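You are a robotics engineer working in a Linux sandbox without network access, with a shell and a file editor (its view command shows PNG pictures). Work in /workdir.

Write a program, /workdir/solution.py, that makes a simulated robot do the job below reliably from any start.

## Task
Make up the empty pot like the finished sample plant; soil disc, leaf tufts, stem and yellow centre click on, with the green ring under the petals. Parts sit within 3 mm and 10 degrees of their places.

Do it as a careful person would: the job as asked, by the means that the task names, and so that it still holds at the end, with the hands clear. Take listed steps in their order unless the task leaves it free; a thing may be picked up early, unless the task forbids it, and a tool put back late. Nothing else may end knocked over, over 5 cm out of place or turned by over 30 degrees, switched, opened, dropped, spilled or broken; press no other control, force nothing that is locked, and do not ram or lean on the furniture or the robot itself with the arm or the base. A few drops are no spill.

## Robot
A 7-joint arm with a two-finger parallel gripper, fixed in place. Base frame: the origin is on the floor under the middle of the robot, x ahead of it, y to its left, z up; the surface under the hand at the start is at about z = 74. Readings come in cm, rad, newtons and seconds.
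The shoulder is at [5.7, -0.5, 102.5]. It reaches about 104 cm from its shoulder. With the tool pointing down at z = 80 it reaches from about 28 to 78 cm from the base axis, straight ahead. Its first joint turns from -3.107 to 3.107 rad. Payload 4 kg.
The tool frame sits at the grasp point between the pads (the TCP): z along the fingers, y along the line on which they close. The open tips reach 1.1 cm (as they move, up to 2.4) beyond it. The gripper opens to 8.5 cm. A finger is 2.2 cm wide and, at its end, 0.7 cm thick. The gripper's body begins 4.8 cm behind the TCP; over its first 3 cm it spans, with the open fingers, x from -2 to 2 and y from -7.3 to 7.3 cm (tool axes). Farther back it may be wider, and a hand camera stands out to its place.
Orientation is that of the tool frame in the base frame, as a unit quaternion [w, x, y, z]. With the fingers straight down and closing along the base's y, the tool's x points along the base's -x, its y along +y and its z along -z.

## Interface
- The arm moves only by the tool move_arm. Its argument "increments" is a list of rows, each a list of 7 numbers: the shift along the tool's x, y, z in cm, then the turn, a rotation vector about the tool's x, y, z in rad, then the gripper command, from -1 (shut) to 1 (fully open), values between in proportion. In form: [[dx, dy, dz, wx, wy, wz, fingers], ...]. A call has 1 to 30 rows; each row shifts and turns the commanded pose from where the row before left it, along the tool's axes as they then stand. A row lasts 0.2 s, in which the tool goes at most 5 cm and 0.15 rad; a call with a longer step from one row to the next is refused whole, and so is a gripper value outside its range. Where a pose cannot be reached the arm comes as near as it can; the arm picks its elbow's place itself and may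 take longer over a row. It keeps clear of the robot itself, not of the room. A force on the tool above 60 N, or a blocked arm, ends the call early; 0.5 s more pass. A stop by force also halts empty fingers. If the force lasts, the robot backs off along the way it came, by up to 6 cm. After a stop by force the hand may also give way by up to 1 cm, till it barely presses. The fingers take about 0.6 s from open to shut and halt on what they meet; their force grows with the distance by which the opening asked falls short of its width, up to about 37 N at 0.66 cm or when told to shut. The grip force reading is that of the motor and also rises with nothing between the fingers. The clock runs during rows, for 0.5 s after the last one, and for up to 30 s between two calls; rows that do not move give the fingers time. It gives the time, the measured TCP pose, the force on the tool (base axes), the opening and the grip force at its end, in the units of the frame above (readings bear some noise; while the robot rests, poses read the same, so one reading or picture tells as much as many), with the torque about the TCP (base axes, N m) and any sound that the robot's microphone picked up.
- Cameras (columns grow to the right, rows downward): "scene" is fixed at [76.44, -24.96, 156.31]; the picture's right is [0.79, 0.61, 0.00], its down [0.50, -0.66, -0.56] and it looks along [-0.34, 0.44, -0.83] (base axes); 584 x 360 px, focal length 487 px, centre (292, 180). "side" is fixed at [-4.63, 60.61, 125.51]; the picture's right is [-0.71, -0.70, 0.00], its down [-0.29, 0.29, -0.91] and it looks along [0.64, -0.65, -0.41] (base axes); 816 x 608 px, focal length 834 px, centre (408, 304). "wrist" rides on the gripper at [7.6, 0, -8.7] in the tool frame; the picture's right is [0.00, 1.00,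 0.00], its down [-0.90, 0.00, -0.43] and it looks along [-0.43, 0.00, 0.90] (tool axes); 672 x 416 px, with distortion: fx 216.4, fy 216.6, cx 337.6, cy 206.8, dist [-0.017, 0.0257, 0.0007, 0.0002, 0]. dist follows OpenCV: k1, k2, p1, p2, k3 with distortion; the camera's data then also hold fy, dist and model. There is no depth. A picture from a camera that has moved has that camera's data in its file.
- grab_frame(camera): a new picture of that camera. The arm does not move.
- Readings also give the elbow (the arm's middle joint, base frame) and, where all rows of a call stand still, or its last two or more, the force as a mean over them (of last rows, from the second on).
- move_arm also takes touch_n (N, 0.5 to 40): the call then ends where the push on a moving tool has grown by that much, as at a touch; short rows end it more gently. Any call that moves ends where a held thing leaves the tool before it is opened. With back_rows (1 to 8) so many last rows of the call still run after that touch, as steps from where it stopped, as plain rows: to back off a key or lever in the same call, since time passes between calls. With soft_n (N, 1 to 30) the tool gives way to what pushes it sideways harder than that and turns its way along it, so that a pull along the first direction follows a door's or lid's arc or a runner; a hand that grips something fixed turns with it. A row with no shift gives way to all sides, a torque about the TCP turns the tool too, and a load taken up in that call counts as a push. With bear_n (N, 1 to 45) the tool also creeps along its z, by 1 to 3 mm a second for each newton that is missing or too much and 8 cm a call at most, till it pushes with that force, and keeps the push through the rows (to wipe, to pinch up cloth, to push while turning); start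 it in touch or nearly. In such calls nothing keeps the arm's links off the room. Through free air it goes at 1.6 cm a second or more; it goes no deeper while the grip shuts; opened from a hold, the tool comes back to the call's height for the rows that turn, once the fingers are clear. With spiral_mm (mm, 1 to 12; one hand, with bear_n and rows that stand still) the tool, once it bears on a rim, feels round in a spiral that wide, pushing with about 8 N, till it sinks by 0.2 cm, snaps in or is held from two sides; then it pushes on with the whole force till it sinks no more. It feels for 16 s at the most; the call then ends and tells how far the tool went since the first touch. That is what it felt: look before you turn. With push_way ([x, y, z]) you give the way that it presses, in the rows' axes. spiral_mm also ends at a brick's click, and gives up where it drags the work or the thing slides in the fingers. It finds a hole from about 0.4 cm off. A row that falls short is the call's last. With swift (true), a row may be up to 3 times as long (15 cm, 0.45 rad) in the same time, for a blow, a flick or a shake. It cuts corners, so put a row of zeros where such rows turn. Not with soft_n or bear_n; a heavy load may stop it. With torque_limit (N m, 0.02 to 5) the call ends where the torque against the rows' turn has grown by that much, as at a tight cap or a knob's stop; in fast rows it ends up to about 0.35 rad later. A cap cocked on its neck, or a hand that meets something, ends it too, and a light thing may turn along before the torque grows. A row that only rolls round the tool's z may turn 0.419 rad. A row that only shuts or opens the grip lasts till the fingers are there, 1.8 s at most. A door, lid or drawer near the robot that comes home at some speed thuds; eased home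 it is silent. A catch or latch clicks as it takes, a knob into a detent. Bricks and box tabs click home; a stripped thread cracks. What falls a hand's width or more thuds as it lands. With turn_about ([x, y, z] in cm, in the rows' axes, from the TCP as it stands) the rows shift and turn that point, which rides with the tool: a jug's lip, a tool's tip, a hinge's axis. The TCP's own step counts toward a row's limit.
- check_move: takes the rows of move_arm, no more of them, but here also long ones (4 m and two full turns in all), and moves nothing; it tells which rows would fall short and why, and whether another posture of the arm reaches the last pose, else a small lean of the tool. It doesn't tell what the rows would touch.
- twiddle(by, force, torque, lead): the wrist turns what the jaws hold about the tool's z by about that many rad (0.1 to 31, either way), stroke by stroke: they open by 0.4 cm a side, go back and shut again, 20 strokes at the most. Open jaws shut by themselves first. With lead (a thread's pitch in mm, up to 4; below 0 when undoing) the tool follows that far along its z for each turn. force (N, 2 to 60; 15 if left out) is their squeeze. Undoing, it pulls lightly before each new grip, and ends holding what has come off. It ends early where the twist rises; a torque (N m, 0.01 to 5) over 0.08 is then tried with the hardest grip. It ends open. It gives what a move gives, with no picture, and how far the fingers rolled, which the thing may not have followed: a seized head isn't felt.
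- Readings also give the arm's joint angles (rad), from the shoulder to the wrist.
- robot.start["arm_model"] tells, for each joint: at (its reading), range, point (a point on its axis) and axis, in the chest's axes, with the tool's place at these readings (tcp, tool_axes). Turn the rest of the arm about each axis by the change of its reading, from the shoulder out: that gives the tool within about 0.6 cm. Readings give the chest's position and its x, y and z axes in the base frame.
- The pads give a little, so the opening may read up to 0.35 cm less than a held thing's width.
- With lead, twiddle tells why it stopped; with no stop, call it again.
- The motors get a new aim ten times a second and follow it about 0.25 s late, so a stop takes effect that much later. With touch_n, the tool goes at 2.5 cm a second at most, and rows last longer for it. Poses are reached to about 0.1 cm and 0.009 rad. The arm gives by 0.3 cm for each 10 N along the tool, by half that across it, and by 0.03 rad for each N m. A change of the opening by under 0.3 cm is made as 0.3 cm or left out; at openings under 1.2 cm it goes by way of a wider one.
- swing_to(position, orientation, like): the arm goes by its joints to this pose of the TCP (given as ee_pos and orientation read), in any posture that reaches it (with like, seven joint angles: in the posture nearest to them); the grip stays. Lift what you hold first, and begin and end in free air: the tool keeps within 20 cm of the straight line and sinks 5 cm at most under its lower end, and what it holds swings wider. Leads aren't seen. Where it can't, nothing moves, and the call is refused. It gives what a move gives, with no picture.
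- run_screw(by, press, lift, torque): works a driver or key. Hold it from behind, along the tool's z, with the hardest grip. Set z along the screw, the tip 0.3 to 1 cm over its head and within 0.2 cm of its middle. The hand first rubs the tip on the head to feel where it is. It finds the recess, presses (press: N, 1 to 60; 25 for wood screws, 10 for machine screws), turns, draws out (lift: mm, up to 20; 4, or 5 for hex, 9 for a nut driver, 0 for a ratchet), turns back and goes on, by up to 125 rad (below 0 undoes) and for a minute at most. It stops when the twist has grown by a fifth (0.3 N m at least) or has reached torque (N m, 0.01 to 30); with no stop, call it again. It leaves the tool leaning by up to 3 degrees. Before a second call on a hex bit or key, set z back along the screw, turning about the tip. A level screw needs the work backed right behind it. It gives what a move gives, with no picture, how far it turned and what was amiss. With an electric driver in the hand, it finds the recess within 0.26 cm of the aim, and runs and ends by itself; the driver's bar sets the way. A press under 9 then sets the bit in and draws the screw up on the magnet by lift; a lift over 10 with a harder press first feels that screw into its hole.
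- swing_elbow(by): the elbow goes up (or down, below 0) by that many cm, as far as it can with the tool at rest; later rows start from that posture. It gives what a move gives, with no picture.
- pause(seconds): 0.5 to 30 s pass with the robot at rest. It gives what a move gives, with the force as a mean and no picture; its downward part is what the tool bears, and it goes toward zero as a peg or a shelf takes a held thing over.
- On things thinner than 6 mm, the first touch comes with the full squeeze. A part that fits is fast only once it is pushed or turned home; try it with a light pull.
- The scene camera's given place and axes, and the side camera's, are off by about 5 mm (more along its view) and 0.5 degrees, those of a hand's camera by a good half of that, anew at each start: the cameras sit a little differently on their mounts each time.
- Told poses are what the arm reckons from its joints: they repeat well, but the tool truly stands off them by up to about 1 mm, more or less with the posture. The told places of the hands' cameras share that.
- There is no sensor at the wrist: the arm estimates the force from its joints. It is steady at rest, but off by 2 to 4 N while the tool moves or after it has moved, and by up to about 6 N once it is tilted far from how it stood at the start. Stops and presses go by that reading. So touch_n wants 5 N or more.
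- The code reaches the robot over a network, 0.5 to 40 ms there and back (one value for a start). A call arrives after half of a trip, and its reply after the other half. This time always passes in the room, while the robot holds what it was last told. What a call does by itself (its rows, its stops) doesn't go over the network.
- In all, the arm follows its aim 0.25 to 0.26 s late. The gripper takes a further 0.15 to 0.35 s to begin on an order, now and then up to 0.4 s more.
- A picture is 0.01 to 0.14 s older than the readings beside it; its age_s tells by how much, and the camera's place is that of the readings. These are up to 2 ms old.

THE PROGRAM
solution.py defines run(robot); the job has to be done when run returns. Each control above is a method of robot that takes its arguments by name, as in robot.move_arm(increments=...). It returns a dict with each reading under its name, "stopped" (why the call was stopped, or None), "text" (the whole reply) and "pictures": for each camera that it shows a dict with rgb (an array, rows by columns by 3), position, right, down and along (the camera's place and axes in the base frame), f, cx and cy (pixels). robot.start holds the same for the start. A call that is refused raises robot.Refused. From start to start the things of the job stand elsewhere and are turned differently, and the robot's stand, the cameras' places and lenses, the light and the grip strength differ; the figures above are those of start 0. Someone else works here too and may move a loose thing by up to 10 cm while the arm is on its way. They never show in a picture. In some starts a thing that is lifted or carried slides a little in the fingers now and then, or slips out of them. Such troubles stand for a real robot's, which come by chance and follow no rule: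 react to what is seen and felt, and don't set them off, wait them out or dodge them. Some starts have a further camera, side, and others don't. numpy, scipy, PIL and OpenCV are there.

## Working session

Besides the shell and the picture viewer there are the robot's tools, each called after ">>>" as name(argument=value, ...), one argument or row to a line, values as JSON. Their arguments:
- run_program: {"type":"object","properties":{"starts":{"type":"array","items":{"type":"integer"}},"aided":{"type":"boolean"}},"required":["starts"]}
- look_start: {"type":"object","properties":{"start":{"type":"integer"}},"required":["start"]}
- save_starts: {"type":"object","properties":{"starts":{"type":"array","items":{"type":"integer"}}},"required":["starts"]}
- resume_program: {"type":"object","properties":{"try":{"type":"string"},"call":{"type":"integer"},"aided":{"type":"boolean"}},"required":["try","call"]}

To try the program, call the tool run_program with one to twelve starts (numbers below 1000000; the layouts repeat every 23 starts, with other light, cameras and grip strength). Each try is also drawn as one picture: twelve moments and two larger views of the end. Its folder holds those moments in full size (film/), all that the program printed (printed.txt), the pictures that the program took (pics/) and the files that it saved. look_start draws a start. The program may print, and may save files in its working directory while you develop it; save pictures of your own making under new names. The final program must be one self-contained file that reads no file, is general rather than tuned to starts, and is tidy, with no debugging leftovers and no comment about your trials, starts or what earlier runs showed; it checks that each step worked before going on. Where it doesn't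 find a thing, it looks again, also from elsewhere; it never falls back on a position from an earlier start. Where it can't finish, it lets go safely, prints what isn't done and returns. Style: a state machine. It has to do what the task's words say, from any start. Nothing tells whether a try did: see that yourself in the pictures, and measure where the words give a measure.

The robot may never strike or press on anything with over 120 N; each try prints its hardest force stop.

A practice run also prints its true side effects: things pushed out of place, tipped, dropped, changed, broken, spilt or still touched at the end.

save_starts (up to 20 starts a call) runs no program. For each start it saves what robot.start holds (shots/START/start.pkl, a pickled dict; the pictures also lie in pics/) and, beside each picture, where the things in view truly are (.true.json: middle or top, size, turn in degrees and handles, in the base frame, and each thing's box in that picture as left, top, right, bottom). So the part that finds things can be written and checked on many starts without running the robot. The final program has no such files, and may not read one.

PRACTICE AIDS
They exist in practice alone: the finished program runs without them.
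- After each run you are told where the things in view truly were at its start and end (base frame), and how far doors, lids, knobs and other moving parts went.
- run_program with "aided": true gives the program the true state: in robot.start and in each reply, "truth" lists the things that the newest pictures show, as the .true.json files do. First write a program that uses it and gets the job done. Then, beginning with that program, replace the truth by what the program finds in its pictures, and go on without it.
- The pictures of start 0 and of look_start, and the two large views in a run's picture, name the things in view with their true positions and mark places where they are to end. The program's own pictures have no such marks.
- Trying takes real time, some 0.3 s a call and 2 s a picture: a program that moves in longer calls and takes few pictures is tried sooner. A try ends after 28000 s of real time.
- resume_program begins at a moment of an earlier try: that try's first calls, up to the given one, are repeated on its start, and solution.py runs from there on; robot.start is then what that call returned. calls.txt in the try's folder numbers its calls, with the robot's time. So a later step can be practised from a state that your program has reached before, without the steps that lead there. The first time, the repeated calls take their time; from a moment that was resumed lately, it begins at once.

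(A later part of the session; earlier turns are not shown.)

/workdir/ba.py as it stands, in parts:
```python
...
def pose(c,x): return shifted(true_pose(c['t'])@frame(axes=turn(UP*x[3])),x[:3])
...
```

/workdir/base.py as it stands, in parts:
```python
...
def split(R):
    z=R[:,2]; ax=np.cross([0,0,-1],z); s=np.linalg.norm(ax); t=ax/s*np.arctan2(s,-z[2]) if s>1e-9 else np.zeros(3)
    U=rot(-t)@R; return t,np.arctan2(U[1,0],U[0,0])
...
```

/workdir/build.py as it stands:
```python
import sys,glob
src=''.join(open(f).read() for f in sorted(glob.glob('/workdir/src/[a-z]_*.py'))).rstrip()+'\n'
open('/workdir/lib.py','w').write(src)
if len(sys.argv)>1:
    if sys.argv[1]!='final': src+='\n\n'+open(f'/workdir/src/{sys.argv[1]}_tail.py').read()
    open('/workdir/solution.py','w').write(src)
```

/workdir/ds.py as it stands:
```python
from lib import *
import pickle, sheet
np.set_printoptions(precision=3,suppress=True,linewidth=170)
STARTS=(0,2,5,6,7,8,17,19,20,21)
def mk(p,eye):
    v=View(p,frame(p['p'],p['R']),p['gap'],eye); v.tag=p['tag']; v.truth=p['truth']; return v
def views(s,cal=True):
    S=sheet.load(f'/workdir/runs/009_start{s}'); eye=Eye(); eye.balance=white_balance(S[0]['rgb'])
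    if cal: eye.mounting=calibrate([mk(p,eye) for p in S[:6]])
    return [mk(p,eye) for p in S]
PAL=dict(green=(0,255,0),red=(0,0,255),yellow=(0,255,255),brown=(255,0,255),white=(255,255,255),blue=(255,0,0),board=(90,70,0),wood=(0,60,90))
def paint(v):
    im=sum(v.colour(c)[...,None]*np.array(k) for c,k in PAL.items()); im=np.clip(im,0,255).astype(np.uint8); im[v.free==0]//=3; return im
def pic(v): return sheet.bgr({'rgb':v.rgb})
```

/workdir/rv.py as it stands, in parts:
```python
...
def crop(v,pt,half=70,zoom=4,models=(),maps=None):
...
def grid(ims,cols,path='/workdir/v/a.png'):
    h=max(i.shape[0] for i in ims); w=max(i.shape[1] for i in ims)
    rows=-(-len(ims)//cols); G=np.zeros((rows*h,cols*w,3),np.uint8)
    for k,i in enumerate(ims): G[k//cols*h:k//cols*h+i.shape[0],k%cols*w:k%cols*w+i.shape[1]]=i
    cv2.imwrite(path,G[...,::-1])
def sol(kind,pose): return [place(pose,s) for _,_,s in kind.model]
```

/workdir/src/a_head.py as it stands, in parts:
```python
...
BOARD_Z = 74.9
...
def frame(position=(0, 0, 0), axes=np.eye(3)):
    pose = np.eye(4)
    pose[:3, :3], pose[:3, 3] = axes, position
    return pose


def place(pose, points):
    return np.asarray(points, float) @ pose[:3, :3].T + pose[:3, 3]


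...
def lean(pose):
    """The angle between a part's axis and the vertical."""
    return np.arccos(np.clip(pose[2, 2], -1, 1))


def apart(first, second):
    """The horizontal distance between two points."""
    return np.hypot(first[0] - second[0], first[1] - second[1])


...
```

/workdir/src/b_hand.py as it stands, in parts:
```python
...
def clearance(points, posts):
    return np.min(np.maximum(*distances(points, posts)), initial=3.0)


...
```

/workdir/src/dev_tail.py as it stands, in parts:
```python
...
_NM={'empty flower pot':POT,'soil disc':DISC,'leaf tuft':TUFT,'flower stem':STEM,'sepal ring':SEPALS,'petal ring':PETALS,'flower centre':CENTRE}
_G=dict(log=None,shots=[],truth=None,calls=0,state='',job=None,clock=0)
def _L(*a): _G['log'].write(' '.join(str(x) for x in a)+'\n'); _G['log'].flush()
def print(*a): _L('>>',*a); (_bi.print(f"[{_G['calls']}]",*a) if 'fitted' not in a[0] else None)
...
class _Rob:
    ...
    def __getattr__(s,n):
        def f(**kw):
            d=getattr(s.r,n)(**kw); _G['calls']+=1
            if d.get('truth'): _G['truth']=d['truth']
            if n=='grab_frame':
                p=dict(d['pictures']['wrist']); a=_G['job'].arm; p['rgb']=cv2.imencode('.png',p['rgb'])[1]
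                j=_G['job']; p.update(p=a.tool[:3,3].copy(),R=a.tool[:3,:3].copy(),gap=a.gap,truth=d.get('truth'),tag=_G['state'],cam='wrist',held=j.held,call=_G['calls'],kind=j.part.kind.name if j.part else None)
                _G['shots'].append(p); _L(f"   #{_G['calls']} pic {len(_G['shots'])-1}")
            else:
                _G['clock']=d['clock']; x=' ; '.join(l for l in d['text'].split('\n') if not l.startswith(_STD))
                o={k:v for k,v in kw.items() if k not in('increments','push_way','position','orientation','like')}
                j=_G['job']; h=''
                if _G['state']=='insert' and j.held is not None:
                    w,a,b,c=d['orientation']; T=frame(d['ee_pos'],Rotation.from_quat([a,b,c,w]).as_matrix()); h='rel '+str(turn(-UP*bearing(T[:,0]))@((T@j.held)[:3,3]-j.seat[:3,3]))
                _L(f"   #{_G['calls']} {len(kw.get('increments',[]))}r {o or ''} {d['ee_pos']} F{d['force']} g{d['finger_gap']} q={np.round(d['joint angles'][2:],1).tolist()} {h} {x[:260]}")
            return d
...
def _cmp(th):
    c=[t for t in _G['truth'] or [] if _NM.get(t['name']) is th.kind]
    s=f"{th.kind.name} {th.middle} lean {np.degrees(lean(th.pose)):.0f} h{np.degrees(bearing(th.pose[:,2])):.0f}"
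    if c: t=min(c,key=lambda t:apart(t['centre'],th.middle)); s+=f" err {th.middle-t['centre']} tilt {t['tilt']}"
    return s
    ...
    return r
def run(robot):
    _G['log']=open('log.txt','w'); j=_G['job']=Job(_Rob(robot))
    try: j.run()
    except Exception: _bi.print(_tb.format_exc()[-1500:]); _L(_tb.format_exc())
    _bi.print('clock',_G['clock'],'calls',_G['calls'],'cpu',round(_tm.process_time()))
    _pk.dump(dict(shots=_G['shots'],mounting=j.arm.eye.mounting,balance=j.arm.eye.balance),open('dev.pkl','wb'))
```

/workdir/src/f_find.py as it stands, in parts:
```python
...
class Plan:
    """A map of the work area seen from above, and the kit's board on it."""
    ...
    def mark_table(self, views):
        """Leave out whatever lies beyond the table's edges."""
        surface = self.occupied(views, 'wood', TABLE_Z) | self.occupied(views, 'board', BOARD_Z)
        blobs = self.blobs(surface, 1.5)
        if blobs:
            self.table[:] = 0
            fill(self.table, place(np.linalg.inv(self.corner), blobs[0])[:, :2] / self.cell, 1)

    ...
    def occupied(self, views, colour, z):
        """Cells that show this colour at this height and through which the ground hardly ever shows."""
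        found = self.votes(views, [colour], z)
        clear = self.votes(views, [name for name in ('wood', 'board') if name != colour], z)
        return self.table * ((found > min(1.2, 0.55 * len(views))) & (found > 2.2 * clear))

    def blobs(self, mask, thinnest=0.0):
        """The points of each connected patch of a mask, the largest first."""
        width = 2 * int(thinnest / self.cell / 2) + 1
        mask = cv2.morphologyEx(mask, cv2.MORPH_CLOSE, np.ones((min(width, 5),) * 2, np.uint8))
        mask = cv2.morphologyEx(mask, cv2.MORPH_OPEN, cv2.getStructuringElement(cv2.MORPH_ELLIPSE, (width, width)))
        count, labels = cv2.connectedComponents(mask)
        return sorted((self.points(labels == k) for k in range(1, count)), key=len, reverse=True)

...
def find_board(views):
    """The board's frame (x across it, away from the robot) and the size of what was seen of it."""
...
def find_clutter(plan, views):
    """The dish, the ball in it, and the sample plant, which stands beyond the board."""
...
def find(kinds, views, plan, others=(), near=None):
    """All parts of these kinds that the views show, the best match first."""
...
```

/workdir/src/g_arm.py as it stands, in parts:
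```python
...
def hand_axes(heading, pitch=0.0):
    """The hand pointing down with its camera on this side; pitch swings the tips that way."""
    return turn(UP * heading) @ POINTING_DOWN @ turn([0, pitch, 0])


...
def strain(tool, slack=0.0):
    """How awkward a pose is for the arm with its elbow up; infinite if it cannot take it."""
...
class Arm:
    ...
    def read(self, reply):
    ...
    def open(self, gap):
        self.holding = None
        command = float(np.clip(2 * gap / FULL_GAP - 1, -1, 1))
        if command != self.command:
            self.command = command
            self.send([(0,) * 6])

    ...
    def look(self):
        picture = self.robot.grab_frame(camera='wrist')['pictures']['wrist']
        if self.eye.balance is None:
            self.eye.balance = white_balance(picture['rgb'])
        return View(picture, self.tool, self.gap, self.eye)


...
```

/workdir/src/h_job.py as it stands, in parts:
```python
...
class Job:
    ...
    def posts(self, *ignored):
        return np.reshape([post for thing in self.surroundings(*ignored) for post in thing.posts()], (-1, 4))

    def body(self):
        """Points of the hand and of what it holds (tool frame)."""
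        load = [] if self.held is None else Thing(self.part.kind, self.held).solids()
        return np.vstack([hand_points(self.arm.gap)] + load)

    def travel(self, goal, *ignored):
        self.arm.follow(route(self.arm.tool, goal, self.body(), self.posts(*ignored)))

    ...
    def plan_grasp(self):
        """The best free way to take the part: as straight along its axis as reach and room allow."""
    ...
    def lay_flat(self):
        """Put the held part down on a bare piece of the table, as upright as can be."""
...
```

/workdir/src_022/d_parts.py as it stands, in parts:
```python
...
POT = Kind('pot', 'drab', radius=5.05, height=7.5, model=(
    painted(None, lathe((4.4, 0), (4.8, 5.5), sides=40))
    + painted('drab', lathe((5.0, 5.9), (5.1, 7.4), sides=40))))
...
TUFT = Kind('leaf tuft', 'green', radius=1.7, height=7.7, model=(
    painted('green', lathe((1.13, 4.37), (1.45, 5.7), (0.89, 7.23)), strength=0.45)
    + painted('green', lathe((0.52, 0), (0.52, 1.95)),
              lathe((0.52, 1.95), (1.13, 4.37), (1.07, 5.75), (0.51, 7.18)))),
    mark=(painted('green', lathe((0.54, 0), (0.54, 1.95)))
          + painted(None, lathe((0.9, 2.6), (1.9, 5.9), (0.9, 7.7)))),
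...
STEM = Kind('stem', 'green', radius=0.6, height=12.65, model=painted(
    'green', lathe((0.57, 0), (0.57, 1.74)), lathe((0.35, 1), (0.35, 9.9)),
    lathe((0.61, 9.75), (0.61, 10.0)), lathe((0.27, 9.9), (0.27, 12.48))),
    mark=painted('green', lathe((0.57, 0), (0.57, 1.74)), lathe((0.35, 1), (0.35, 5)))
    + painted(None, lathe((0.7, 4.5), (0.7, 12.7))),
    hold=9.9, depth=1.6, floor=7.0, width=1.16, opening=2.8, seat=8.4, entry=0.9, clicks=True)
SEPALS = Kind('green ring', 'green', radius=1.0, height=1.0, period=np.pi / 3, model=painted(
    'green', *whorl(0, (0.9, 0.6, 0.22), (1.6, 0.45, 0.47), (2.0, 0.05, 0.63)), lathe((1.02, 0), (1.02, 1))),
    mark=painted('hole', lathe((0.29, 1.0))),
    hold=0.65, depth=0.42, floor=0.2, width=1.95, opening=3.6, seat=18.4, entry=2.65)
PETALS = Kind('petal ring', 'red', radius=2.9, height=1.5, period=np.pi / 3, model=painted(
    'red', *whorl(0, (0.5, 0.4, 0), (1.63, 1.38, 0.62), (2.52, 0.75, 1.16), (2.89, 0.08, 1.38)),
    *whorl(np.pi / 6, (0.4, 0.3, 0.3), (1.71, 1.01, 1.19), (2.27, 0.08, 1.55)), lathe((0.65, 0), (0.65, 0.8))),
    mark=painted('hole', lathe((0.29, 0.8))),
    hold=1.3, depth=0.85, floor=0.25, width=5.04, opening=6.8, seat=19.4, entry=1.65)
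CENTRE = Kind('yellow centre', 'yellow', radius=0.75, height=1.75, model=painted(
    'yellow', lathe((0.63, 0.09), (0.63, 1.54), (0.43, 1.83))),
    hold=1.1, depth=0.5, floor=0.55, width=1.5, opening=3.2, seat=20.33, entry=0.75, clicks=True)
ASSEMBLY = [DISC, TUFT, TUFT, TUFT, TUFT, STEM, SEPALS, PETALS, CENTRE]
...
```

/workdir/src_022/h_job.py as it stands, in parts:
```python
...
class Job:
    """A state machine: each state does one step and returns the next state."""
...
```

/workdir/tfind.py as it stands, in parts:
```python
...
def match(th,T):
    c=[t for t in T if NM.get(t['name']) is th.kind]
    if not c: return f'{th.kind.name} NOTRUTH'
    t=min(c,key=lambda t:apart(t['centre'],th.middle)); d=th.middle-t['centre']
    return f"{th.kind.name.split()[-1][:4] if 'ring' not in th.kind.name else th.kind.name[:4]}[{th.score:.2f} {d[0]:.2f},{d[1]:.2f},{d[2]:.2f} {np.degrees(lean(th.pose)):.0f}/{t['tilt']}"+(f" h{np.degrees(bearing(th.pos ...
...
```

```bash
cd /workdir && cat > src/drop_tail.py <<'E'
exec(open('/workdir/src/dev_tail.py').read().replace("j=_G['job']=Job(","j=_G['job']=DropJob("))
_NAMES={v:k for k,v in _NM.items()}
class DropJob(Job):
    """dev only: drops parts on purpose and sees whether they are got back upright"""
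    def __init__(s,r):
        super().__init__(r)
        s.rng=np.random.default_rng(int(abs(r.start['ee_pos'][0]*1000+r.start['ee_pos'][1]*77+r.start['pictures']['wrist']['rgb'].sum()%1000)))
        s.tests=[SEPALS,CENTRE,PETALS,STEM,TUFT,PETALS,SEPALS,CENTRE]; s.dropped=False; s.steadied=False; s.t0=0; s.misses=0
    def steady_pot(s): return s.choose
    def choose(s):
        if not s.tests: return s.finish
        c=[t for t in s.loose if t.kind is s.tests[0]]
        if not c:
            s.misses+=1
            if s.misses>1: return s.next('FAIL not found')
            return s.survey
        s.part=max(c,key=lambda t:lean(t.pose)-0.001*apart(t.middle,s.pot.middle)); return s.inspect
    def next(s,msg):
        _L('RESULT',s.tests[0].name,msg,'calls',s.t0,_G['calls']); s.tests.pop(0); s.dropped=False
        s.setbacks=s.grasps=s.misses=0; s.laid_flat=False; s.shunned=[]; s.t0=_G['calls']; return s.choose
    def give_up(s):
        if s.held is not None: s.lay_flat()
        return s.next('FAIL gave up')
    def grasp(s):
        r=super().grasp()
        if r==s.aim or s.held is not None or s.plan_grasp() is not None: return r
    def recover(s):
        if s.setbacks>3 and s.arm.holding is None and s.arm.gap>2: s.held=None; s.next('FAIL setbacks')
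        return super().recover()
    def aim(s):
        arm,k=s.arm,s.part.kind
        if not s.dropped:
            s.dropped=True; _G['state']='drop'; _L('== drop',k.name)
            for _ in range(300):
                p=place(s.board,[s.rng.uniform(-20,2),s.rng.uniform(-15,35),0]); p[2]=BOARD_Z+s.rng.uniform(9,17)+(k.hold if k.height>5 else 0)
                pitch=s.rng.uniform(0.9,1.4) if k is PETALS else s.rng.uniform(0,1.2)
                tool=frame(p,hand_axes(s.rng.uniform(-3,3),pitch))
                if strain(tool)<np.inf and 42<np.hypot(*p[:2])<68 and apart(p,s.pot.middle)>11 and clearance(place(tool,s.body()),s.posts())>2.5 and all(apart(p,t.middle)>7 for t in s.loose if t is not s.part): break
            s.travel(tool); arm.open(k.width+1.5); s.held=None; s.robot.pause(seconds=2); s.t0=_G['calls']; s.grasps=0; s.laid_flat=False
            return s.recover
        s.look(); c=[t for t in _G['truth'] if t['name']==_NAMES[k]]; t=min(c,key=lambda t:np.linalg.norm(t['centre']-arm.tool[:3,3]))
        s.lay_flat()
        return s.next(('ok' if t['tilt']<15 else 'WRONG')+f" tilt {t['tilt']}")
del DropJob.grasp
E
sed -i "s/^def run(robot):/def run(robot):/" src/dev_tail.py; python3 build.py drop && python3 tfind.py 2>&1 | cut -c1-330
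```

```text
0 board [-0.163 -0.215] [31.5 83.7] 21.2s [(113, 77.2), (1, 82.0), (34, 97.0)] 9
   S 
   C disc[0.90 -0.04,0.01,0.05 0/0] gree[0.79 0.06,0.01,0.10 90/90 h-178] peta[0.96 -0.04,0.07,-0.02 3/3] cent[0.82 0.11,0.07,-0.02 0/0] 7 2.7s
2 board [ 0.37  -0.107] [31.8 83.4] 18.7s [(112, 77.2), (1, 82.0), (40, 97.0)] 10
   S 
   C disc[0.94 0.15,0.04,-0.08 11/9] gree[0.90 0.02,-0.17,0.00 0/0] peta[0.96 0.18,-0.09,-0.05 0/0] cent[0.80 -0.04,-0.13,-0.02 0/0] 7 1.5s
5 board [-0.06  0.26] [31.5 83.4] 22.2s [(106, 77.2), (1, 82.0), (51, 97.0)] 10
   S 
   C disc[0.92 -0.05,0.00,0.05 0/0] gree[0.89 0.04,0.00,0.00 0/0] peta[0.96 -0.14,0.01,0.02 15/17] cent[0.85 -0.13,0.03,-0.02 0/0] 7 2.2s
6 board [-0.093 -0.229] [34.2 83.7] 22.6s [(107, 77.2), (1, 82.0), (29, 97.0)] 10
   S 
   C disc[0.92 0.10,0.01,-0.07 9/6] gree[0.91 0.08,0.05,0.00 0/0] peta[0.96 0.16,-0.02,-0.05 0/0] cent[0.81 0.09,0.04,-0.02 0/0] 7 2.0s
7 board [-0.079  0.017] [31.774 83.401] 23.7s [(121, 77.2), (1, 82.0), (7, 97.0)] 10
   S 
   C disc[0.92 -0.04,0.04,0.05 0/0] gree[0.75 0.03,0.07,0.10 90/90 h179] peta[0.96 -0.08,0.12,-0.05 0/0] cent[0.86 0.06,0.09,-0.02 0/0] 7 2.9s
8 board [ 0.259 -0.235] [31.858 84.065] 23.4s [(124, 77.2), (1, 82.0), (4, 97.0)] 10
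   S 
   C disc[0.92 0.31,-0.09,-0.14 13/10] gree[0.86 0.26,-0.07,0.00 0/0] peta[0.96 0.17,-0.17,-0.14 3/0] cent[0.85 0.13,-0.18,-0.02 0/0] 7 2.8s
17 board [-0.165  0.015] [31.5 83.7] 19.8s [(117, 77.2), (1, 82.0), (28, 97.0)] 10
   S 
   C disc[0.94 -0.10,-0.06,0.04 12/10] gree[0.92 0.04,0.08,0.00 0/0] peta[0.95 0.06,0.13,-0.05 0/0] cent[0.82 -0.02,0.10,-0.02 0/0] 7 2.1s
19 board [0.221 0.211] [33.6 83.7] 18.3s [(117, 77.2), (1, 82.0), (33, 97.0)] 10
   S 
   C disc[0.91 0.12,0.02,0.05 0/0] gree[0.89 0.18,0.05,0.00 0/0] peta[0.97 0.20,-0.03,-0.05 0/0] cent[0.78 0.18,-0.03,-0.02 0/0] 7 2.8s
20 board [-0.046  0.063] [31.843 83.848] 21.2s [(126, 77.2), (1, 82.0), (26, 97.0)] 10
   S 
   C disc[0.93 0.10,-0.03,-0.15 9/7] gree[0.89 0.10,-0.12,0.00 0/0] peta[0.96 0.11,-0.10,-0.05 0/0] cent[0.85 -0.01,-0.07,-0.02 0/0] 7 2.4s
21 board [ 0.142 -0.091] [31.97  83.926] 23.9s [(121, 77.2), (1, 82.0), (54, 97.0)] 10
   S 
   C disc[0.92 0.07,0.13,0.05 0/0] gree[0.90 0.09,0.10,0.00 0/0] peta[0.96 0.18,0.09,0.03 2/0] cent[0.80 0.13,-0.00,-0.02 0/0] 7 1.9s
```

```bash
cd /workdir && nproc; uptime; cat ds.py | head -30; cat > t2.py <<'E'
from tfind import *
import cProfile,pstats
V=views(0); B,size=find_board(V[:6]); T=[t for v in V[:6] for t in v.truth]
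plan=Plan(B,(-45,-55),(35,60),0.3); plan.mark_table(V[:6]); cl=find_clutter(plan,V[:6])
t0=time.time(); c0=time.process_time(); th=find([POT]+ASSEMBLY,V[:6],plan,cl); print(time.time()-t0,time.process_time()-c0)
print([match(t,T) for t in th])
E
python3 t2.py; OMP_NUM_THREADS=1 OPENBLAS_NUM_THREADS=1 python3 t2.py
```

```text
2
 02:43:31 up  5:59,  0 users,  load average: 1.28, 0.84, 0.68
from lib import *
import pickle, sheet
np.set_printoptions(precision=3,suppress=True,linewidth=170)
STARTS=(0,2,5,6,7,8,17,19,20,21)
def mk(p,eye):
    v=View(p,frame(p['p'],p['R']),p['gap'],eye); v.tag=p['tag']; v.truth=p['truth']; return v
def views(s,cal=True):
    S=sheet.load(f'/workdir/runs/009_start{s}'); eye=Eye(); eye.balance=white_balance(S[0]['rgb'])
    if cal: eye.mounting=calibrate([mk(p,eye) for p in S[:6]])
    return [mk(p,eye) for p in S]
PAL=dict(green=(0,255,0),red=(0,0,255),yellow=(0,255,255),brown=(255,0,255),white=(255,255,255),blue=(255,0,0),board=(90,70,0),wood=(0,60,90))
def paint(v):
    im=sum(v.colour(c)[...,None]*np.array(k) for c,k in PAL.items()); im=np.clip(im,0,255).astype(np.uint8); im[v.free==0]//=3; return im
def pic(v): return sheet.bgr({'rgb':v.rgb})
18.520254135131836 25.581160562
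['pot[0.95 -0.02,-0.04,0.05 0/0]', 'peta[0.93 -0.00,0.07,0.00 4/3]', 'tuft[0.86 0.05,0.01,0.05 0/0]', 'tuft[0.85 0.05,0.07,0.05 0/0]', 'tuft[0.83 0.05,0.03,0.05 0/0]', 'tuft[0.83 0.07,0.01,0.05 0/0]', 'disc[0.80 -0.01,0.13,-0.06 4/0]', 'stem[0.79 -0.02,-0.03,0.03 0/0]', 'gree[0.72 0.03,0.03,0.09 90/90 h175]']
17.703458547592163 17.960468917
['pot[0.95 -0.02,-0.04,0.05 0/0]', 'peta[0.93 -0.00,0.07,0.00 4/3]', 'tuft[0.86 0.05,0.01,0.05 0/0]', 'tuft[0.85 0.05,0.07,0.05 0/0]', 'tuft[0.83 0.05,0.03,0.05 0/0]', 'tuft[0.83 0.07,0.01,0.05 0/0]', 'disc[0.80 -0.01,0.13,-0.06 4/0]', 'stem[0.79 -0.02,-0.03,0.03 0/0]', 'gree[0.72 0.03,0.03,0.09 90/90 h175]']
```

```bash
cd /workdir && cat >> t2.py <<'E'
pr=cProfile.Profile(); pr.enable(); th=find([POT]+ASSEMBLY,V[:6],plan,cl); pr.disable(); pstats.Stats(pr).sort_stats('cumtime').print_stats(14)
print([t for t in T if 'centre' in t['name']][0])
m=np.max([plan.occupied(V[:6],'yellow',g+z) for g in (74,74.9) for z in (.5,1.1)],axis=0); print([(len(p),p.mean(0)) for p in plan.blobs(m)])
E
python3 t2.py | cut -c1-170 | tail -28; grep -h "cpu" runs/022_start3[13]/log.txt
```

```text
19.208767890930176 25.589949829000002
['pot[0.95 -0.02,-0.04,0.05 0/0]', 'peta[0.93 -0.00,0.07,0.00 4/3]', 'tuft[0.86 0.05,0.01,0.05 0/0]', 'tuft[0.85 0.05,0.07,0.05 0/0]', 'tuft[0.83 0.05,0.03,0.05 0/0]', 't
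         14669488 function calls in 31.396 seconds

   Ordered by: cumulative time
   List reduced from 199 to 14 due to restriction <14>

   ncalls  tottime  percall  cumtime  percall filename:lineno(function)
        1    0.017    0.017   31.396   31.396 /workdir/lib.py:761(find)
       64    0.005    0.000   24.384    0.381 /workdir/lib.py:730(settle)
       87    0.256    0.003   23.868    0.274 /workdir/lib.py:553(fit)
     9255    0.290    0.000   21.199    0.002 /workdir/lib.py:576(misfit)
    53845    1.377    0.000   17.587    0.000 /workdir/lib.py:521(misfit)
    63206    2.215    0.000   16.062    0.000 /workdir/lib.py:510(draw)
   411529    2.173    0.000    8.268    0.000 /workdir/lib.py:279(fill)
      944    0.013    0.000    7.612    0.008 /workdir/lib.py:536(patches_of)
     6608    0.027    0.000    7.599    0.001 /workdir/lib.py:537(<genexpr>)
     5664    0.458    0.000    7.572    0.001 /workdir/lib.py:489(__init__)
    54257    1.120    0.000    3.346    0.000 /workdir/lib.py:566(moved)
     3755    0.085    0.000    2.873    0.001 /workdir/lib.py:463(solids)
    31131    0.686    0.000    2.710    0.000 /workdir/lib.py:84(lathe)


{'name': 'flower centre', 'centre': [59.6, -3.9, 75.8], 'size': [1.5, 1.5, 1.8], 'yaw': 41.0, 'tilt': 0, 'foot_top_z': [74.9, 76.6]}
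[(20, array([59.669, -3.895,  0.   ])), (10, array([ 83.819, -28.389,   0.   ]))]
    cpu 27.4
    cpu 24.9
```

```bash
cd /workdir && cat > t3.py <<'E'
from tfind import *
import lib
V=views(0); B,size=find_board(V[:6]); T=[t for v in V[:6] for t in v.truth]
plan=Plan(B,(-45,-55),(35,60),0.3); plan.mark_table(V[:6]); cl=find_clutter(plan,V[:6])
s0=lib.settle
def s1(kind,pose,*a):
    r=s0(kind,pose,*a); print(pose[:3,3],np.degrees(lean(pose)).round(),'->',r[0][:3,3],np.degrees(lean(r[0])).round(),r[1]); return r
lib.settle=s1
print(find([CENTRE],V[:6],plan,cl))
from rv import crop,grid,sol
P=frame([59.6,-3.9,74.9])
grid([crop(v,P[:3,3],20,7,[(sol(CENTRE,P),(0,0,255))]) for v in V[:6]]+[crop(v,P[:3,3],20,7,maps=['yellow']) for v in V[:6]],6)
E
python3 t3.py
```

```text
[59.669 -3.895 74.9  ] 0.0 -> [59.601 -3.878 74.9  ] 0.0 0.36160571720891477
[59.669 -3.895 76.65 ] 180.0 -> [59.561 -3.917 76.65 ] 180.0 0.35890916861014527
[58.911 -3.457 75.65 ] 90.0 -> [59.448 -3.015 75.65 ] 90.0 0.3186598734419496
[60.107 -4.652 75.65 ] 90.0 -> [59.765 -4.763 75.65 ] 90.0 0.3173914077768492
[59.669 -3.02  75.65 ] 90.0 -> [59.728 -2.968 75.65 ] 90.0 0.31548831136023964
[60.427 -3.457 75.65 ] 90.0 -> [59.686 -3.001 75.65 ] 90.0 0.31539383934743725
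[58.911 -4.332 75.65 ] 90.0 -> [59.752 -4.762 75.65 ] 90.0 0.3188045762179034
[]
```

View /workdir/v/a.png

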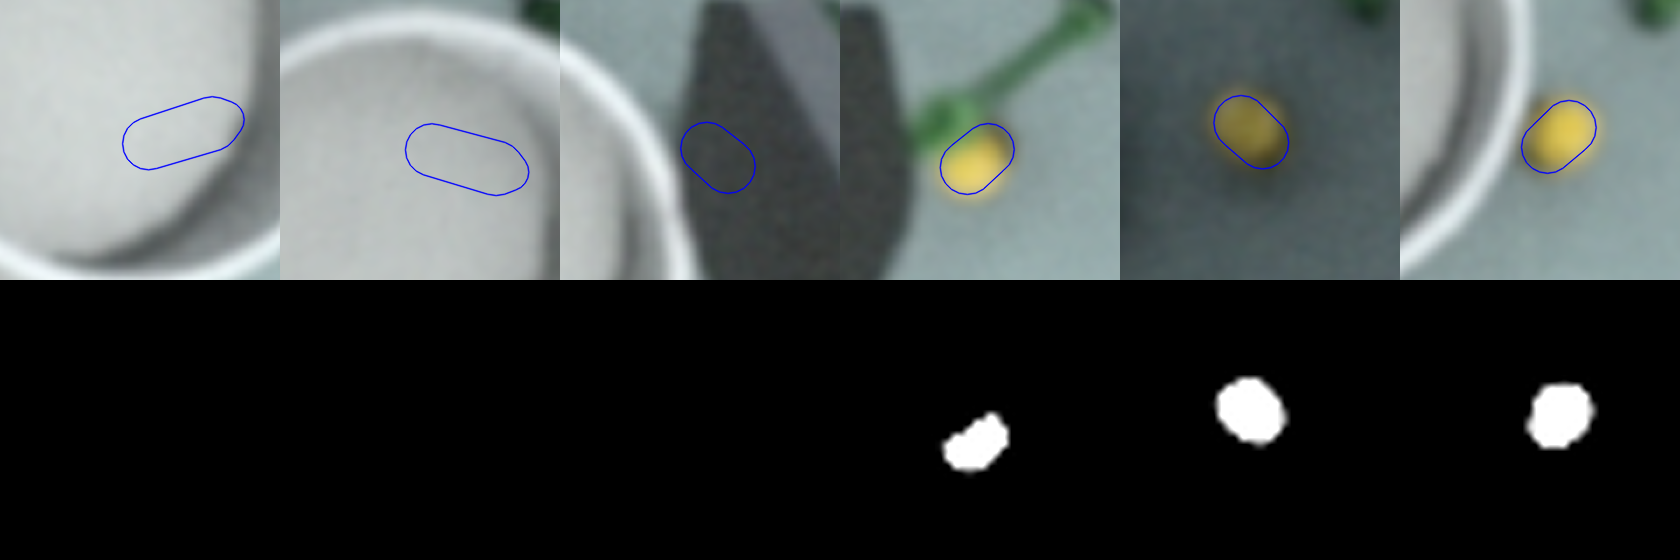

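>>> run_program(
  starts=[1,3,4,5,8,10,12,14],
  aided=true,
)

```text
start 1: the program ran to its end; ended at 1181 s after 570 calls; force stops 0; side effects: none; picture: runs/023_start1/film.png
truly, at the start (base frame, cm): empty flower pot middle [64.4, 9.0, 78.6], turned -90.0 degrees; sepal ring middle [51.8, -11.2, 74.5], turned -180.0 degrees; petal ring middle [58.1, -2.7, 75.7], turned 28.0 degrees; soil disc middle [50.2, 23.1, 76.3], turned 155.0 degrees; leaf tuft middle [75.9, 15.0, 78.7], turned 101.0 degrees; leaf tuft middle [75.7, 21.1, 78.7], turned -52.0 degrees; leaf tuft middle [68.1, 38.5, 78.7], turned 27.0 degrees; leaf tuft middle [55.1, 9.0, 78.7], turned -15.0 degrees; flower stem middle [67.9, -1.5, 81.2], turned -90.0 degrees; flower centre middle [68.5, -12.1, 75.8], turned -147.0 degrees
truly, at the end (base frame, cm): empty flower pot middle [64.4, 9.0, 78.6], turned -90.0 degrees; sepal ring middle [46.2, 2.1, 74.5], turned 25.0 degrees; petal ring middle [38.2, 26.4, 74.8], turned -81.0 degrees; soil disc middle [50.2, 23.1, 76.3], turned 155.0 degrees; leaf tuft middle [75.9, 15.0, 78.7], turned 101.0 degrees; leaf tuft middle [75.7, 21.1, 78.7], turned -52.0 degrees; leaf tuft middle [68.1, 38.5, 78.7], turned 27.0 degrees; leaf tuft middle [46.2, 11.1, 77.8], turned 60.0 degrees; flower stem middle [39.5, 43.3, 80.3], turned -125.0 degrees; flower centre middle [47.3, -8.6, 74.9], turned -8.0 degrees; tennis ball middle [61.4, -22.0, 78.6], turned 90.0 degrees; blue odds dish middle [61.4, -22.0, 76.0], turned -90.0 degrees
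[379] aim: the part slipped in the fingers
[570] the plant is made up
clock 1181.3 calls 570 cpu 240

start 3: the program ran to its end; ended at 1415 s after 690 calls; force stops 0; side effects: none; picture: runs/023_start3/film.png
truly, at the start (base frame, cm): empty flower pot middle [55.1, -6.2, 78.6], turned -112.0 degrees; sepal ring middle [58.8, -23.4, 75.4], turned -91.0 degrees; petal ring middle [46.4, -18.5, 74.9], turned 180.0 degrees; soil disc middle [54.1, 7.5, 76.6], turned -78.0 degrees; leaf tuft middle [64.4, 4.0, 78.7], turned -90.0 degrees; leaf tuft middle [68.6, 12.6, 78.7], turned 132.0 degrees; leaf tuft middle [59.9, 21.9, 78.7], turned -4.0 degrees; leaf tuft middle [34.0, 2.0, 77.8], turned -30.0 degrees; flower stem middle [62.9, -16.5, 81.2], turned -90.0 degrees; flower centre middle [65.3, -8.1, 75.8], turned 108.0 degrees; plant kit board middle [63.9, -6.0, 74.8], turned -90.0 degrees; tennis ball middle [56.4, -37.0, 78.6], turned 90.0 degrees; blue odds dish middle [56.4, -37.0, 76.0], turned -90.0 degrees
truly, at the end (base frame, cm): empty flower pot middle [55.1, -6.2, 78.6], turned -112.0 degrees; sepal ring middle [36.5, 25.2, 74.5], turned 52.0 degrees; petal ring middle [41.8, 9.5, 74.8], turned 75.0 degrees; soil disc middle [54.1, 7.5, 76.6], turned -78.0 degrees; leaf tuft middle [39.6, -26.1, 77.8], turned 26.0 degrees; leaf tuft middle [68.6, 12.6, 78.7], turned 132.0 degrees; leaf tuft middle [59.9, 21.9, 78.7], turned -4.0 degrees; leaf tuft middle [34.0, 2.0, 77.8], turned -30.0 degrees; flower stem middle [34.2, 37.1, 80.3], turned 114.0 degrees; flower centre middle [41.8, -35.8, 74.9], turned 91.0 degrees; tennis ball middle [56.4, -37.0, 78.6], turned 90.0 degrees
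[56] missed the green ring
[67] missed the green ring
[78] missed the green ring
[89] missed the green ring
[100] missed the green ring
[111] missed the green ring
[185] inspect: the yellow centre is not where it was
[690] the plant is made up
clock 1415.5 calls 690 cpu 262

start 4: the program ran to its end; ended at 1473 s after 658 calls; force stops 0; side effects: none; picture: runs/023_start4/film.png
truly, at the start (base frame, cm): empty flower pot middle [62.9, 1.8, 78.6], turned 102.0 degrees; sepal ring middle [53.1, 4.5, 74.5], turned 81.0 degrees; petal ring middle [47.1, -5.2, 74.8], turned -151.0 degrees; soil disc middle [59.2, 26.8, 76.6], turned -167.0 degrees; leaf tuft middle [77.5, 8.5, 78.7], turned 94.0 degrees; leaf tuft middle [72.4, 2.5, 78.7], turned 152.0 degrees; leaf tuft middle [69.5, 31.3, 78.7], turned -27.0 degrees; leaf tuft middle [50.7, 13.5, 77.8], turned -41.0 degrees; flower stem middle [72.9, -6.5, 81.2], turned -90.0 degrees; flower centre middle [74.3, -3.6, 75.8], turned -90.0 degrees; plant kit board middle [73.9, 4.0, 74.8], turned -90.0 degrees
truly, at the end (base frame, cm): empty flower pot middle [62.9, 1.8, 78.6], turned 102.0 degrees; sepal ring middle [60.3, 9.4, 75.8], turned 93.0 degrees; petal ring middle [43.8, 12.8, 74.8], turned -101.0 degrees; soil disc middle [59.2, 26.8, 76.6], turned -167.0 degrees; leaf tuft middle [77.5, 8.5, 78.7], turned 94.0 degrees; leaf tuft middle [72.4, 2.5, 78.7], turned 152.0 degrees; leaf tuft middle [69.5, 31.3, 78.7], turned -27.0 degrees; leaf tuft middle [52.1, 10.0, 77.8], turned 32.0 degrees; flower stem middle [52.0, -22.8, 80.3], turned 138.0 degrees; flower centre middle [43.8, 26.4, 74.9], turned 99.0 degrees
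[483] grasp: no free way to take the green ring
[502] grasp: no free way to take the green ring
[521] grasp: no free way to take the green ring
[540] grasp: no free way to take the green ring
[658] the plant is made up
clock 1473.4 calls 658 cpu 387

start 5: the program ran to its end; ended at 2324 s after 912 calls; force stops 0; side effects: none; picture: runs/023_start5/film.png
truly, at the start (base frame, cm): empty flower pot middle [57.1, 14.8, 78.6], turned -7.0 degrees; sepal ring middle [49.3, -5.3, 75.4], turned -31.0 degrees; petal ring middle [46.1, 9.4, 74.9], turned 150.0 degrees; soil disc middle [41.5, 20.3, 75.7], turned -173.0 degrees; leaf tuft middle [70.5, -1.7, 78.7], turned 9.0 degrees; leaf tuft middle [64.3, 27.9, 78.7], turned 33.0 degrees; leaf tuft middle [63.2, 41.5, 78.7], turned 31.0 degrees; leaf tuft middle [54.4, 31.0, 78.7], turned 14.0 degrees; flower stem middle [62.4, 3.7, 81.2], turned -90.0 degrees; flower centre middle [65.5, -6.0, 75.8], turned -114.0 degrees
truly, at the end (base frame, cm): empty flower pot middle [57.1, 14.8, 78.6], turned -7.0 degrees; sepal ring middle [41.5, 44.4, 74.5], turned -63.0 degrees; petal ring middle [30.7, 38.4, 74.8], turned 178.0 degrees; soil disc middle [41.5, 20.3, 75.7], turned -173.0 degrees; leaf tuft middle [70.5, -1.7, 78.7], turned 9.0 degrees; leaf tuft middle [45.4, 6.2, 75.2], turned -153.0 degrees; leaf tuft middle [63.2, 41.5, 78.7], turned 31.0 degrees; leaf tuft middle [58.9, 30.0, 76.2], turned 70.0 degrees; flower stem middle [52.0, 33.1, 75.4], turned -96.0 degrees; flower centre middle [47.7, -36.2, 74.9], turned 117.0 degrees; plant kit board middle [63.4, 14.2, 74.8], turned -90.0 degrees
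[310] missed the stem
[321] missed the stem
[332] missed the stem
[343] missed the stem
[354] missed the stem
[365] missed the stem
[378] missed the stem
[405] missed the stem
[416] missed the stem
[456] survey: the arm fell short of its goal
[480] survey: the arm fell short of its goal
[504] survey: the arm fell short of its goal
[528] survey: the arm fell short of its goal
[552] survey: the arm fell short of its goal
[576] survey: the arm fell short of its goal
[600] survey: the arm fell short of its goal
[624] survey: the arm fell short of its goal
[648] survey: the arm fell short of its goal
[672] survey: the arm fell short of its goal
[696] survey: the arm fell short of its goal
[720] survey: the arm fell short of its goal
[744] survey: the arm fell short of its goal
[768] survey: the arm fell short of its goal
[792] survey: the arm fell short of its goal
[816] survey: the arm fell short of its goal
[840] survey: the arm fell short of its goal
[864] survey: the arm fell short of its goal
[888] survey: the arm fell short of its goal
[912] survey: the arm fell short of its goal
Traceback (most recent call last):
  File "<string>", line 53, in run
  File "solution.py", line 1058, in run
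    state = state()
  File "solution.py", line 1703, in recover
    if s.setbacks>3 and s.arm.holding is None and s.arm.gap>2: s.held=None; s.next('FAIL setbacks')
                                                                            ~~~~~~^^^^^^^^^^^^^^^^^
  File "solution.py", line 1694, in next
    _L('RESULT',s.tests[0].name,msg,'calls',s.t0,_G['calls']); s.tests.pop(0); s.dropped=False
                ~~~~~~~^^^
IndexError: list index out of range

clock 2324.4 calls 912 cpu 613

start 8: the program ran to its end; ended at 1606 s after 623 calls; force stops 0; side effects: none; picture: runs/023_start8/film.png
truly, at the start (base frame, cm): empty flower pot middle [64.0, 5.1, 78.6], turned -90.0 degrees; sepal ring middle [62.6, -6.8, 75.4], turned -69.0 degrees; petal ring middle [50.3, -13.3, 74.8], turned 65.0 degrees; soil disc middle [51.4, 4.8, 76.5], turned -155.0 degrees; leaf tuft middle [74.0, 10.4, 78.7], turned -82.0 degrees; leaf tuft middle [65.1, 21.6, 78.7], turned 82.0 degrees; leaf tuft middle [67.4, 30.6, 78.7], turned -49.0 degrees; leaf tuft middle [53.9, 28.1, 78.7], turned -49.0 degrees; flower stem middle [67.4, -5.4, 81.2], turned -90.0 degrees; flower centre middle [71.9, -15.9, 75.8], turned -146.0 degrees; tennis ball middle [60.8, -25.8, 78.6], turned 90.0 degrees; plant kit board middle [68.5, 5.1, 74.8], turned -90.0 degrees; blue odds dish middle [60.8, -25.8, 76.0], turned -90.0 degrees
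truly, at the end (base frame, cm): empty flower pot middle [64.0, 5.1, 78.6], turned -90.0 degrees; sepal ring middle [40.1, -13.8, 74.5], turned 117.0 degrees; petal ring middle [50.2, -3.8, 74.8], turned 140.0 degrees; soil disc middle [51.4, 4.8, 76.5], turned -155.0 degrees; leaf tuft middle [74.0, 10.4, 78.7], turned -82.0 degrees; leaf tuft middle [65.1, 21.6, 78.7], turned 82.0 degrees; leaf tuft middle [67.4, 30.6, 78.7], turned -49.0 degrees; leaf tuft middle [49.8, 26.0, 75.2], turned 127.0 degrees; flower stem middle [50.2, 33.5, 75.2], turned -127.0 degrees; flower centre middle [42.2, 13.3, 74.9], turned 116.0 degrees
[153] grasp: no free way to take the petal ring
[172] grasp: no free way to take the petal ring
[191] grasp: no free way to take the petal ring
[210] grasp: no free way to take the petal ring
[260] grasp: no free way to take the stem
[279] grasp: no free way to take the stem
[298] grasp: no free way to take the stem
[317] grasp: no free way to take the stem
[338] inspect: the leaf tuft is not where it was
[357] inspect: the leaf tuft is not where it was
[376] inspect: the leaf tuft is not where it was
[395] inspect: the leaf tuft is not where it was
[414] grasp: no free way to take the petal ring
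[433] grasp: no free way to take the petal ring
[452] grasp: no free way to take the petal ring
[471] grasp: no free way to take the petal ring
[623] the plant is made up
clock 1605.6 calls 623 cpu 508

start 10: the program ran to its end; ended at 2171 s after 840 calls; force stops 0; side effects: none; picture: runs/023_start10/film.png
truly, at the start (base frame, cm): empty flower pot middle [51.5, -1.2, 78.6], turned 146.0 degrees; sepal ring middle [54.9, -21.7, 75.4], turned -65.0 degrees; petal ring middle [35.2, -10.0, 74.8], turned -25.0 degrees; soil disc middle [54.1, 12.5, 76.6], turned -78.0 degrees; leaf tuft middle [66.9, -20.9, 78.7], turned -77.0 degrees; leaf tuft middle [64.4, 8.0, 78.7], turned 88.0 degrees; leaf tuft middle [63.2, 30.1, 78.7], turned 79.0 degrees; leaf tuft middle [40.1, 18.3, 77.8], turned 161.0 degrees; flower stem middle [62.9, -11.5, 81.2], turned -90.0 degrees; flower centre middle [66.6, -12.9, 75.8], turned -128.0 degrees
truly, at the end (base frame, cm): empty flower pot middle [51.5, -1.2, 78.6], turned 146.0 degrees; sepal ring middle [40.6, 30.0, 74.5], turned -18.0 degrees; petal ring middle [34.8, 35.3, 74.8], turned 173.0 degrees; soil disc middle [54.1, 12.5, 76.6], turned -78.0 degrees; leaf tuft middle [66.9, -20.9, 78.7], turned -77.0 degrees; leaf tuft middle [39.1, 36.2, 75.3], turned 50.0 degrees; leaf tuft middle [63.2, 30.1, 78.7], turned 79.0 degrees; leaf tuft middle [40.1, 18.3, 77.8], turned 161.0 degrees; flower stem middle [41.1, -15.7, 80.3], turned 53.0 degrees; flower centre middle [41.0, 40.1, 74.9], turned -98.0 degrees; white odds dish middle [58.4, 49.0, 75.1], turned -90.0 degrees; plant kit board middle [63.9, -1.0, 74.8], turned -90.0 degrees
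[289] survey: the arm fell short of its goal
[318] survey: the arm fell short of its goal
[347] survey: the arm fell short of its goal
[376] survey: the arm fell short of its goal
[405] survey: the arm fell short of its goal
[434] survey: the arm fell short of its goal
[463] survey: the arm fell short of its goal
[492] survey: the arm fell short of its goal
[521] survey: the arm fell short of its goal
[550] survey: the arm fell short of its goal
[579] survey: the arm fell short of its goal
[608] survey: the arm fell short of its goal
[637] survey: the arm fell short of its goal
[666] survey: the arm fell short of its goal
[695] survey: the arm fell short of its goal
[724] survey: the arm fell short of its goal
[753] survey: the arm fell short of its goal
[782] survey: the arm fell short of its goal
[811] survey: the arm fell short of its goal
[840] survey: the arm fell short of its goal
Traceback (most recent call last):
  File "<string>", line 53, in run
  File "solution.py", line 1058, in run
    state = state()
  File "solution.py", line 1703, in recover
    if s.setbacks>3 and s.arm.holding is None and s.arm.gap>2: s.held=None; s.next('FAIL setbacks')
                                                                            ~~~~~~^^^^^^^^^^^^^^^^^
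  File "solution.py", line 1694, in next
    _L('RESULT',s.tests[0].name,msg,'calls',s.t0,_G['calls']); s.tests.pop(0); s.dropped=False
                ~~~~~~~^^^
IndexError: list index out of range

clock 2171.2 calls 840 cpu 516

start 12: the program ran to its end; ended at 1316 s after 642 calls; force stops 0; side effects: none; picture: runs/023_start12/film.png
truly, at the start (base frame, cm): empty flower pot middle [64.4, -6.0, 78.6], turned -90.0 degrees; sepal ring middle [51.5, -15.9, 74.5], turned 103.0 degrees; petal ring middle [54.4, -6.6, 75.7], turned -62.0 degrees; soil disc middle [55.1, 8.0, 76.6], turned 69.0 degrees; leaf tuft middle [66.4, 12.1, 78.7], turned 116.0 degrees; leaf tuft middle [72.2, 9.8, 78.7], turned -20.0 degrees; leaf tuft middle [66.5, 23.5, 78.7], turned 117.0 degrees; leaf tuft middle [43.2, 18.0, 77.8], turned 48.0 degrees; flower stem middle [67.9, -16.5, 81.2], turned -90.0 degrees; flower centre middle [75.5, -13.1, 75.8], turned 103.0 degrees; tennis ball middle [61.4, -37.0, 78.6], turned 90.0 degrees; plant kit board middle [68.9, -6.0, 74.8], turned -90.0 degrees; blue odds dish middle [61.4, -37.0, 76.0], turned -90.0 degrees
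truly, at the end (base frame, cm): empty flower pot middle [64.4, -6.0, 78.6], turned -90.0 degrees; sepal ring middle [47.2, -14.4, 74.5], turned -131.0 degrees; petal ring middle [44.3, 9.9, 74.8], turned 40.0 degrees; soil disc middle [55.1, 8.0, 76.6], turned 69.0 degrees; leaf tuft middle [66.4, 12.1, 78.7], turned 116.0 degrees; leaf tuft middle [45.4, 41.6, 77.8], turned 36.0 degrees; leaf tuft middle [66.5, 23.5, 78.7], turned 117.0 degrees; leaf tuft middle [43.2, 18.0, 77.8], turned 48.0 degrees; flower stem middle [39.8, 26.9, 80.3], turned 134.0 degrees; flower centre middle [36.8, 33.7, 74.9], turned 127.0 degrees
[642] the plant is made up
clock 1316.0 calls 642 cpu 243

start 14: the program ran to its end; ended at 1068 s after 499 calls; force stops 0; side effects: none; picture: runs/023_start14/film.png
truly, at the start (base frame, cm): empty flower pot middle [56.3, 12.9, 78.6], turned -4.0 degrees; sepal ring middle [59.6, 27.2, 75.4], turned 124.0 degrees; petal ring middle [47.5, -2.9, 74.8], turned -3.0 degrees; soil disc middle [38.6, 23.6, 75.7], turned 6.0 degrees; leaf tuft middle [66.7, 11.3, 78.7], turned 129.0 degrees; leaf tuft middle [72.9, 28.7, 78.7], turned -89.0 degrees; leaf tuft middle [66.7, 32.2, 78.7], turned -127.0 degrees; leaf tuft middle [63.0, 41.1, 78.7], turned 87.0 degrees; flower stem middle [67.9, -1.5, 81.2], turned -90.0 degrees; flower centre middle [70.5, 1.4, 75.8], turned 119.0 degrees; plant kit board middle [68.9, 9.0, 74.8], turned -90.0 degrees
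truly, at the end (base frame, cm): empty flower pot middle [56.3, 12.9, 78.6], turned -4.0 degrees; sepal ring middle [38.9, 47.7, 74.5], turned 2.0 degrees; petal ring middle [44.9, 8.8, 74.8], turned 73.0 degrees; soil disc middle [38.6, 23.6, 75.7], turned 6.0 degrees; leaf tuft middle [47.3, -2.3, 77.8], turned 124.0 degrees; leaf tuft middle [72.9, 28.7, 78.7], turned -89.0 degrees; leaf tuft middle [66.7, 32.2, 78.7], turned -127.0 degrees; leaf tuft middle [63.0, 41.1, 78.7], turned 87.0 degrees; flower stem middle [45.7, 41.8, 80.3], turned 71.0 degrees; flower centre middle [45.9, -11.2, 74.9], turned 161.0 degrees; tennis ball middle [61.4, -22.0, 78.6], turned 90.0 degrees; blue odds dish middle [61.4, -22.0, 76.0], turned -90.0 degrees
[499] the plant is made up
clock 1067.5 calls 499 cpu 240
```

```bash
cd /workdir
cat > dr.py <<'E'
import sys,re,glob
for d in sorted(glob.glob(f"/workdir/runs/{sys.argv[1]}*"),key=lambda d:int(d.split('start')[1])):
    print(d.split('/')[-1]); h=[]; st=''; on=False; call=0
    for l in open(d+'/log.txt'):
        m=re.match(r'   #(\d+)',l)
        if m: call=int(m[1])
        if l.startswith('=='):
            st=l.split()[1]
            if st=='drop': on=True; h=[]
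        m=re.search(r'lean (\d+) h\S+ err \[(.*?)\] tilt (\d+)',l)
        if m and st=='inspect' and on:
            e=max(abs(float(x)) for x in m[2].split()); h.append(f"#{call}:{m[1]}/{m[3]}"+(f"(e{e:.1f})" if e>.3 else ''))
        if l.startswith('>>') and on: h.append('miss' if 'missed' in l else l[3:30].strip())
        if l.startswith('RESULT'):
            print('  ',l[7:].split(' calls')[0],'|',' '.join(h)[:260]); on=False; h=[]
E
python3 dr.py 023
```

```text
023_start1
   green ring WRONG tilt 180 | #51:0/180
   yellow centre ok tilt 0 | #104:90/0(e38.9) #122:0/0(e49.2)
   petal ring ok tilt 0 | #176:0/0(e35.0)
   stem ok tilt 0 | #227:97/0(e25.1) #245:0/0(e44.6)
   leaf tuft ok tilt 0 | #296:80/0(e14.0) #315:0/0(e9.4)
   petal ring ok tilt 0 | #368:0/0(e23.4) aim: the part slipped in th #401:0/0(e34.9)
   green ring ok tilt 0 | #452:90/90 #471:0/0
   yellow centre ok tilt 0 | #554:0/0
023_start3
   green ring ok tilt 0 | #51:90/90 miss #63:90/90 miss #74:90/90 miss #85:90/90 miss #96:90/90 miss #107:90/90 miss #118:90/90 #135:0/0
   yellow centre ok tilt 0 | inspect: the yellow centre #206:90/90 #224:0/0
   petal ring ok tilt 1 | #298:0/0
   stem ok tilt 1 | #352:90/90 #370:0/0
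   leaf tuft ok tilt 1 | #421:80/80 #440:80/80 #446:80/80 #463:80/79 #480:0/0
   petal ring ok tilt 1 | #536:2/0 #556:0/0
   green ring ok tilt 0 | #605:0/0
   yellow centre ok tilt 0 | #657:90/90 #675:0/0
023_start4
   green ring WRONG tilt 180 | #66:0/180
   yellow centre ok tilt 0 | #119:90/168 #137:90/86 #154:0/0
   petal ring ok tilt 3 | #221:0/0
   stem ok tilt 0 | #270:0/0
   leaf tuft ok tilt 0 | #359:80/80 #377:0/0
   petal ring ok tilt 4 | #432:0/0
   green ring FAIL setbacks | #483:90/90 grasp: no free way to take #502:90/90 grasp: no free way to take #521:90/90 grasp: no free way to take #540:90/90 grasp: no free way to take
   yellow centre ok tilt 0 | #591:90/90 #609:90/168 #626:90/86 #643:0/0
023_start5
   green ring ok tilt 0 | #51:90/90 #69:0/0
   yellow centre ok tilt 0 | #120:90/90 #138:0/0
   petal ring ok tilt 1 | #210:180/180 #230:0/0
   stem FAIL gave up | #296:90/90 #306:90/90 miss #317:90/90 miss #328:90/90 miss #339:90/90 miss #350:90/90 miss #361:90/90 miss #372:90/90 miss #386:102/89(e3.1) #392:102/89(e3.5) #401:77/89(e4.6) miss #412:82/89(e4.6) miss #417:82/89(e4.5)
   leaf tuft FAIL setbacks | survey: the arm fell short survey: the arm fell short survey: the arm fell short survey: the arm fell short
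   petal ring FAIL setbacks | 
   green ring FAIL setbacks | 
   yellow centre FAIL setbacks | 
023_start8
   green ring ok tilt 1 | #49:0/0
   yellow centre ok tilt 0 | #100:0/0
   petal ring FAIL setbacks | #153:0/0 grasp: no free way to take #172:0/0 grasp: no free way to take #191:0/0 grasp: no free way to take #210:0/0 grasp: no free way to take
   stem FAIL setbacks | #260:85/85 grasp: no free way to take #279:84/85 grasp: no free way to take #298:83/85 grasp: no free way to take #317:84/85 grasp: no free way to take
   leaf tuft FAIL setbacks | 
   petal ring FAIL setbacks | 
   green ring ok tilt 0 | #520:0/0
   yellow centre ok tilt 0 | #607:0/0
023_start10
   green ring ok tilt 1 | #54:0/0
   yellow centre ok tilt 0 | #107:90/86 #125:0/0
   petal ring ok tilt 3 | #179:0/0
   stem ok tilt 0 | #230:90/90 #249:0/0
   leaf tuft FAIL setbacks | survey: the arm fell short survey: the arm fell short survey: the arm fell short survey: the arm fell short
   petal ring FAIL setbacks | 
   green ring FAIL setbacks | 
   yellow centre FAIL setbacks | 
023_start12
   green ring ok tilt 0 | #50:0/0
   yellow centre ok tilt 0 | #102:90/133 #120:90/168 #137:90/86 #155:0/0
   petal ring ok tilt 1 | #207:0/0
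   stem ok tilt 0 | #259:90/90 #279:0/0
   leaf tuft ok tilt 0 | #333:80/80 #351:0/0
   petal ring ok tilt 1 | #404:0/0
   green ring ok tilt 0 | #456:90/90 #474:0/0
   yellow centre ok tilt 0 | #536:90/90 #556:90/90 #573:90/0 #590:90/86 #609:90/90 #627:0/0
023_start14
   green ring WRONG tilt 176 | #49:0/180
   yellow centre ok tilt 0 | #100:0/0(e43.1)
   petal ring ok tilt 0 | #153:0/0(e28.5)
   stem ok tilt 0 | #204:90/0(e31.3) #224:0/0(e43.2)
   leaf tuft ok tilt 0 | #275:80/0(e12.5) #293:0/0(e19.6)
   petal ring ok tilt 0 | #347:0/0(e32.1)
   green ring ok tilt 0 | #398:90/90 #416:0/0
   yellow centre ok tilt 1 | #466:90/90 #484:0/0
```

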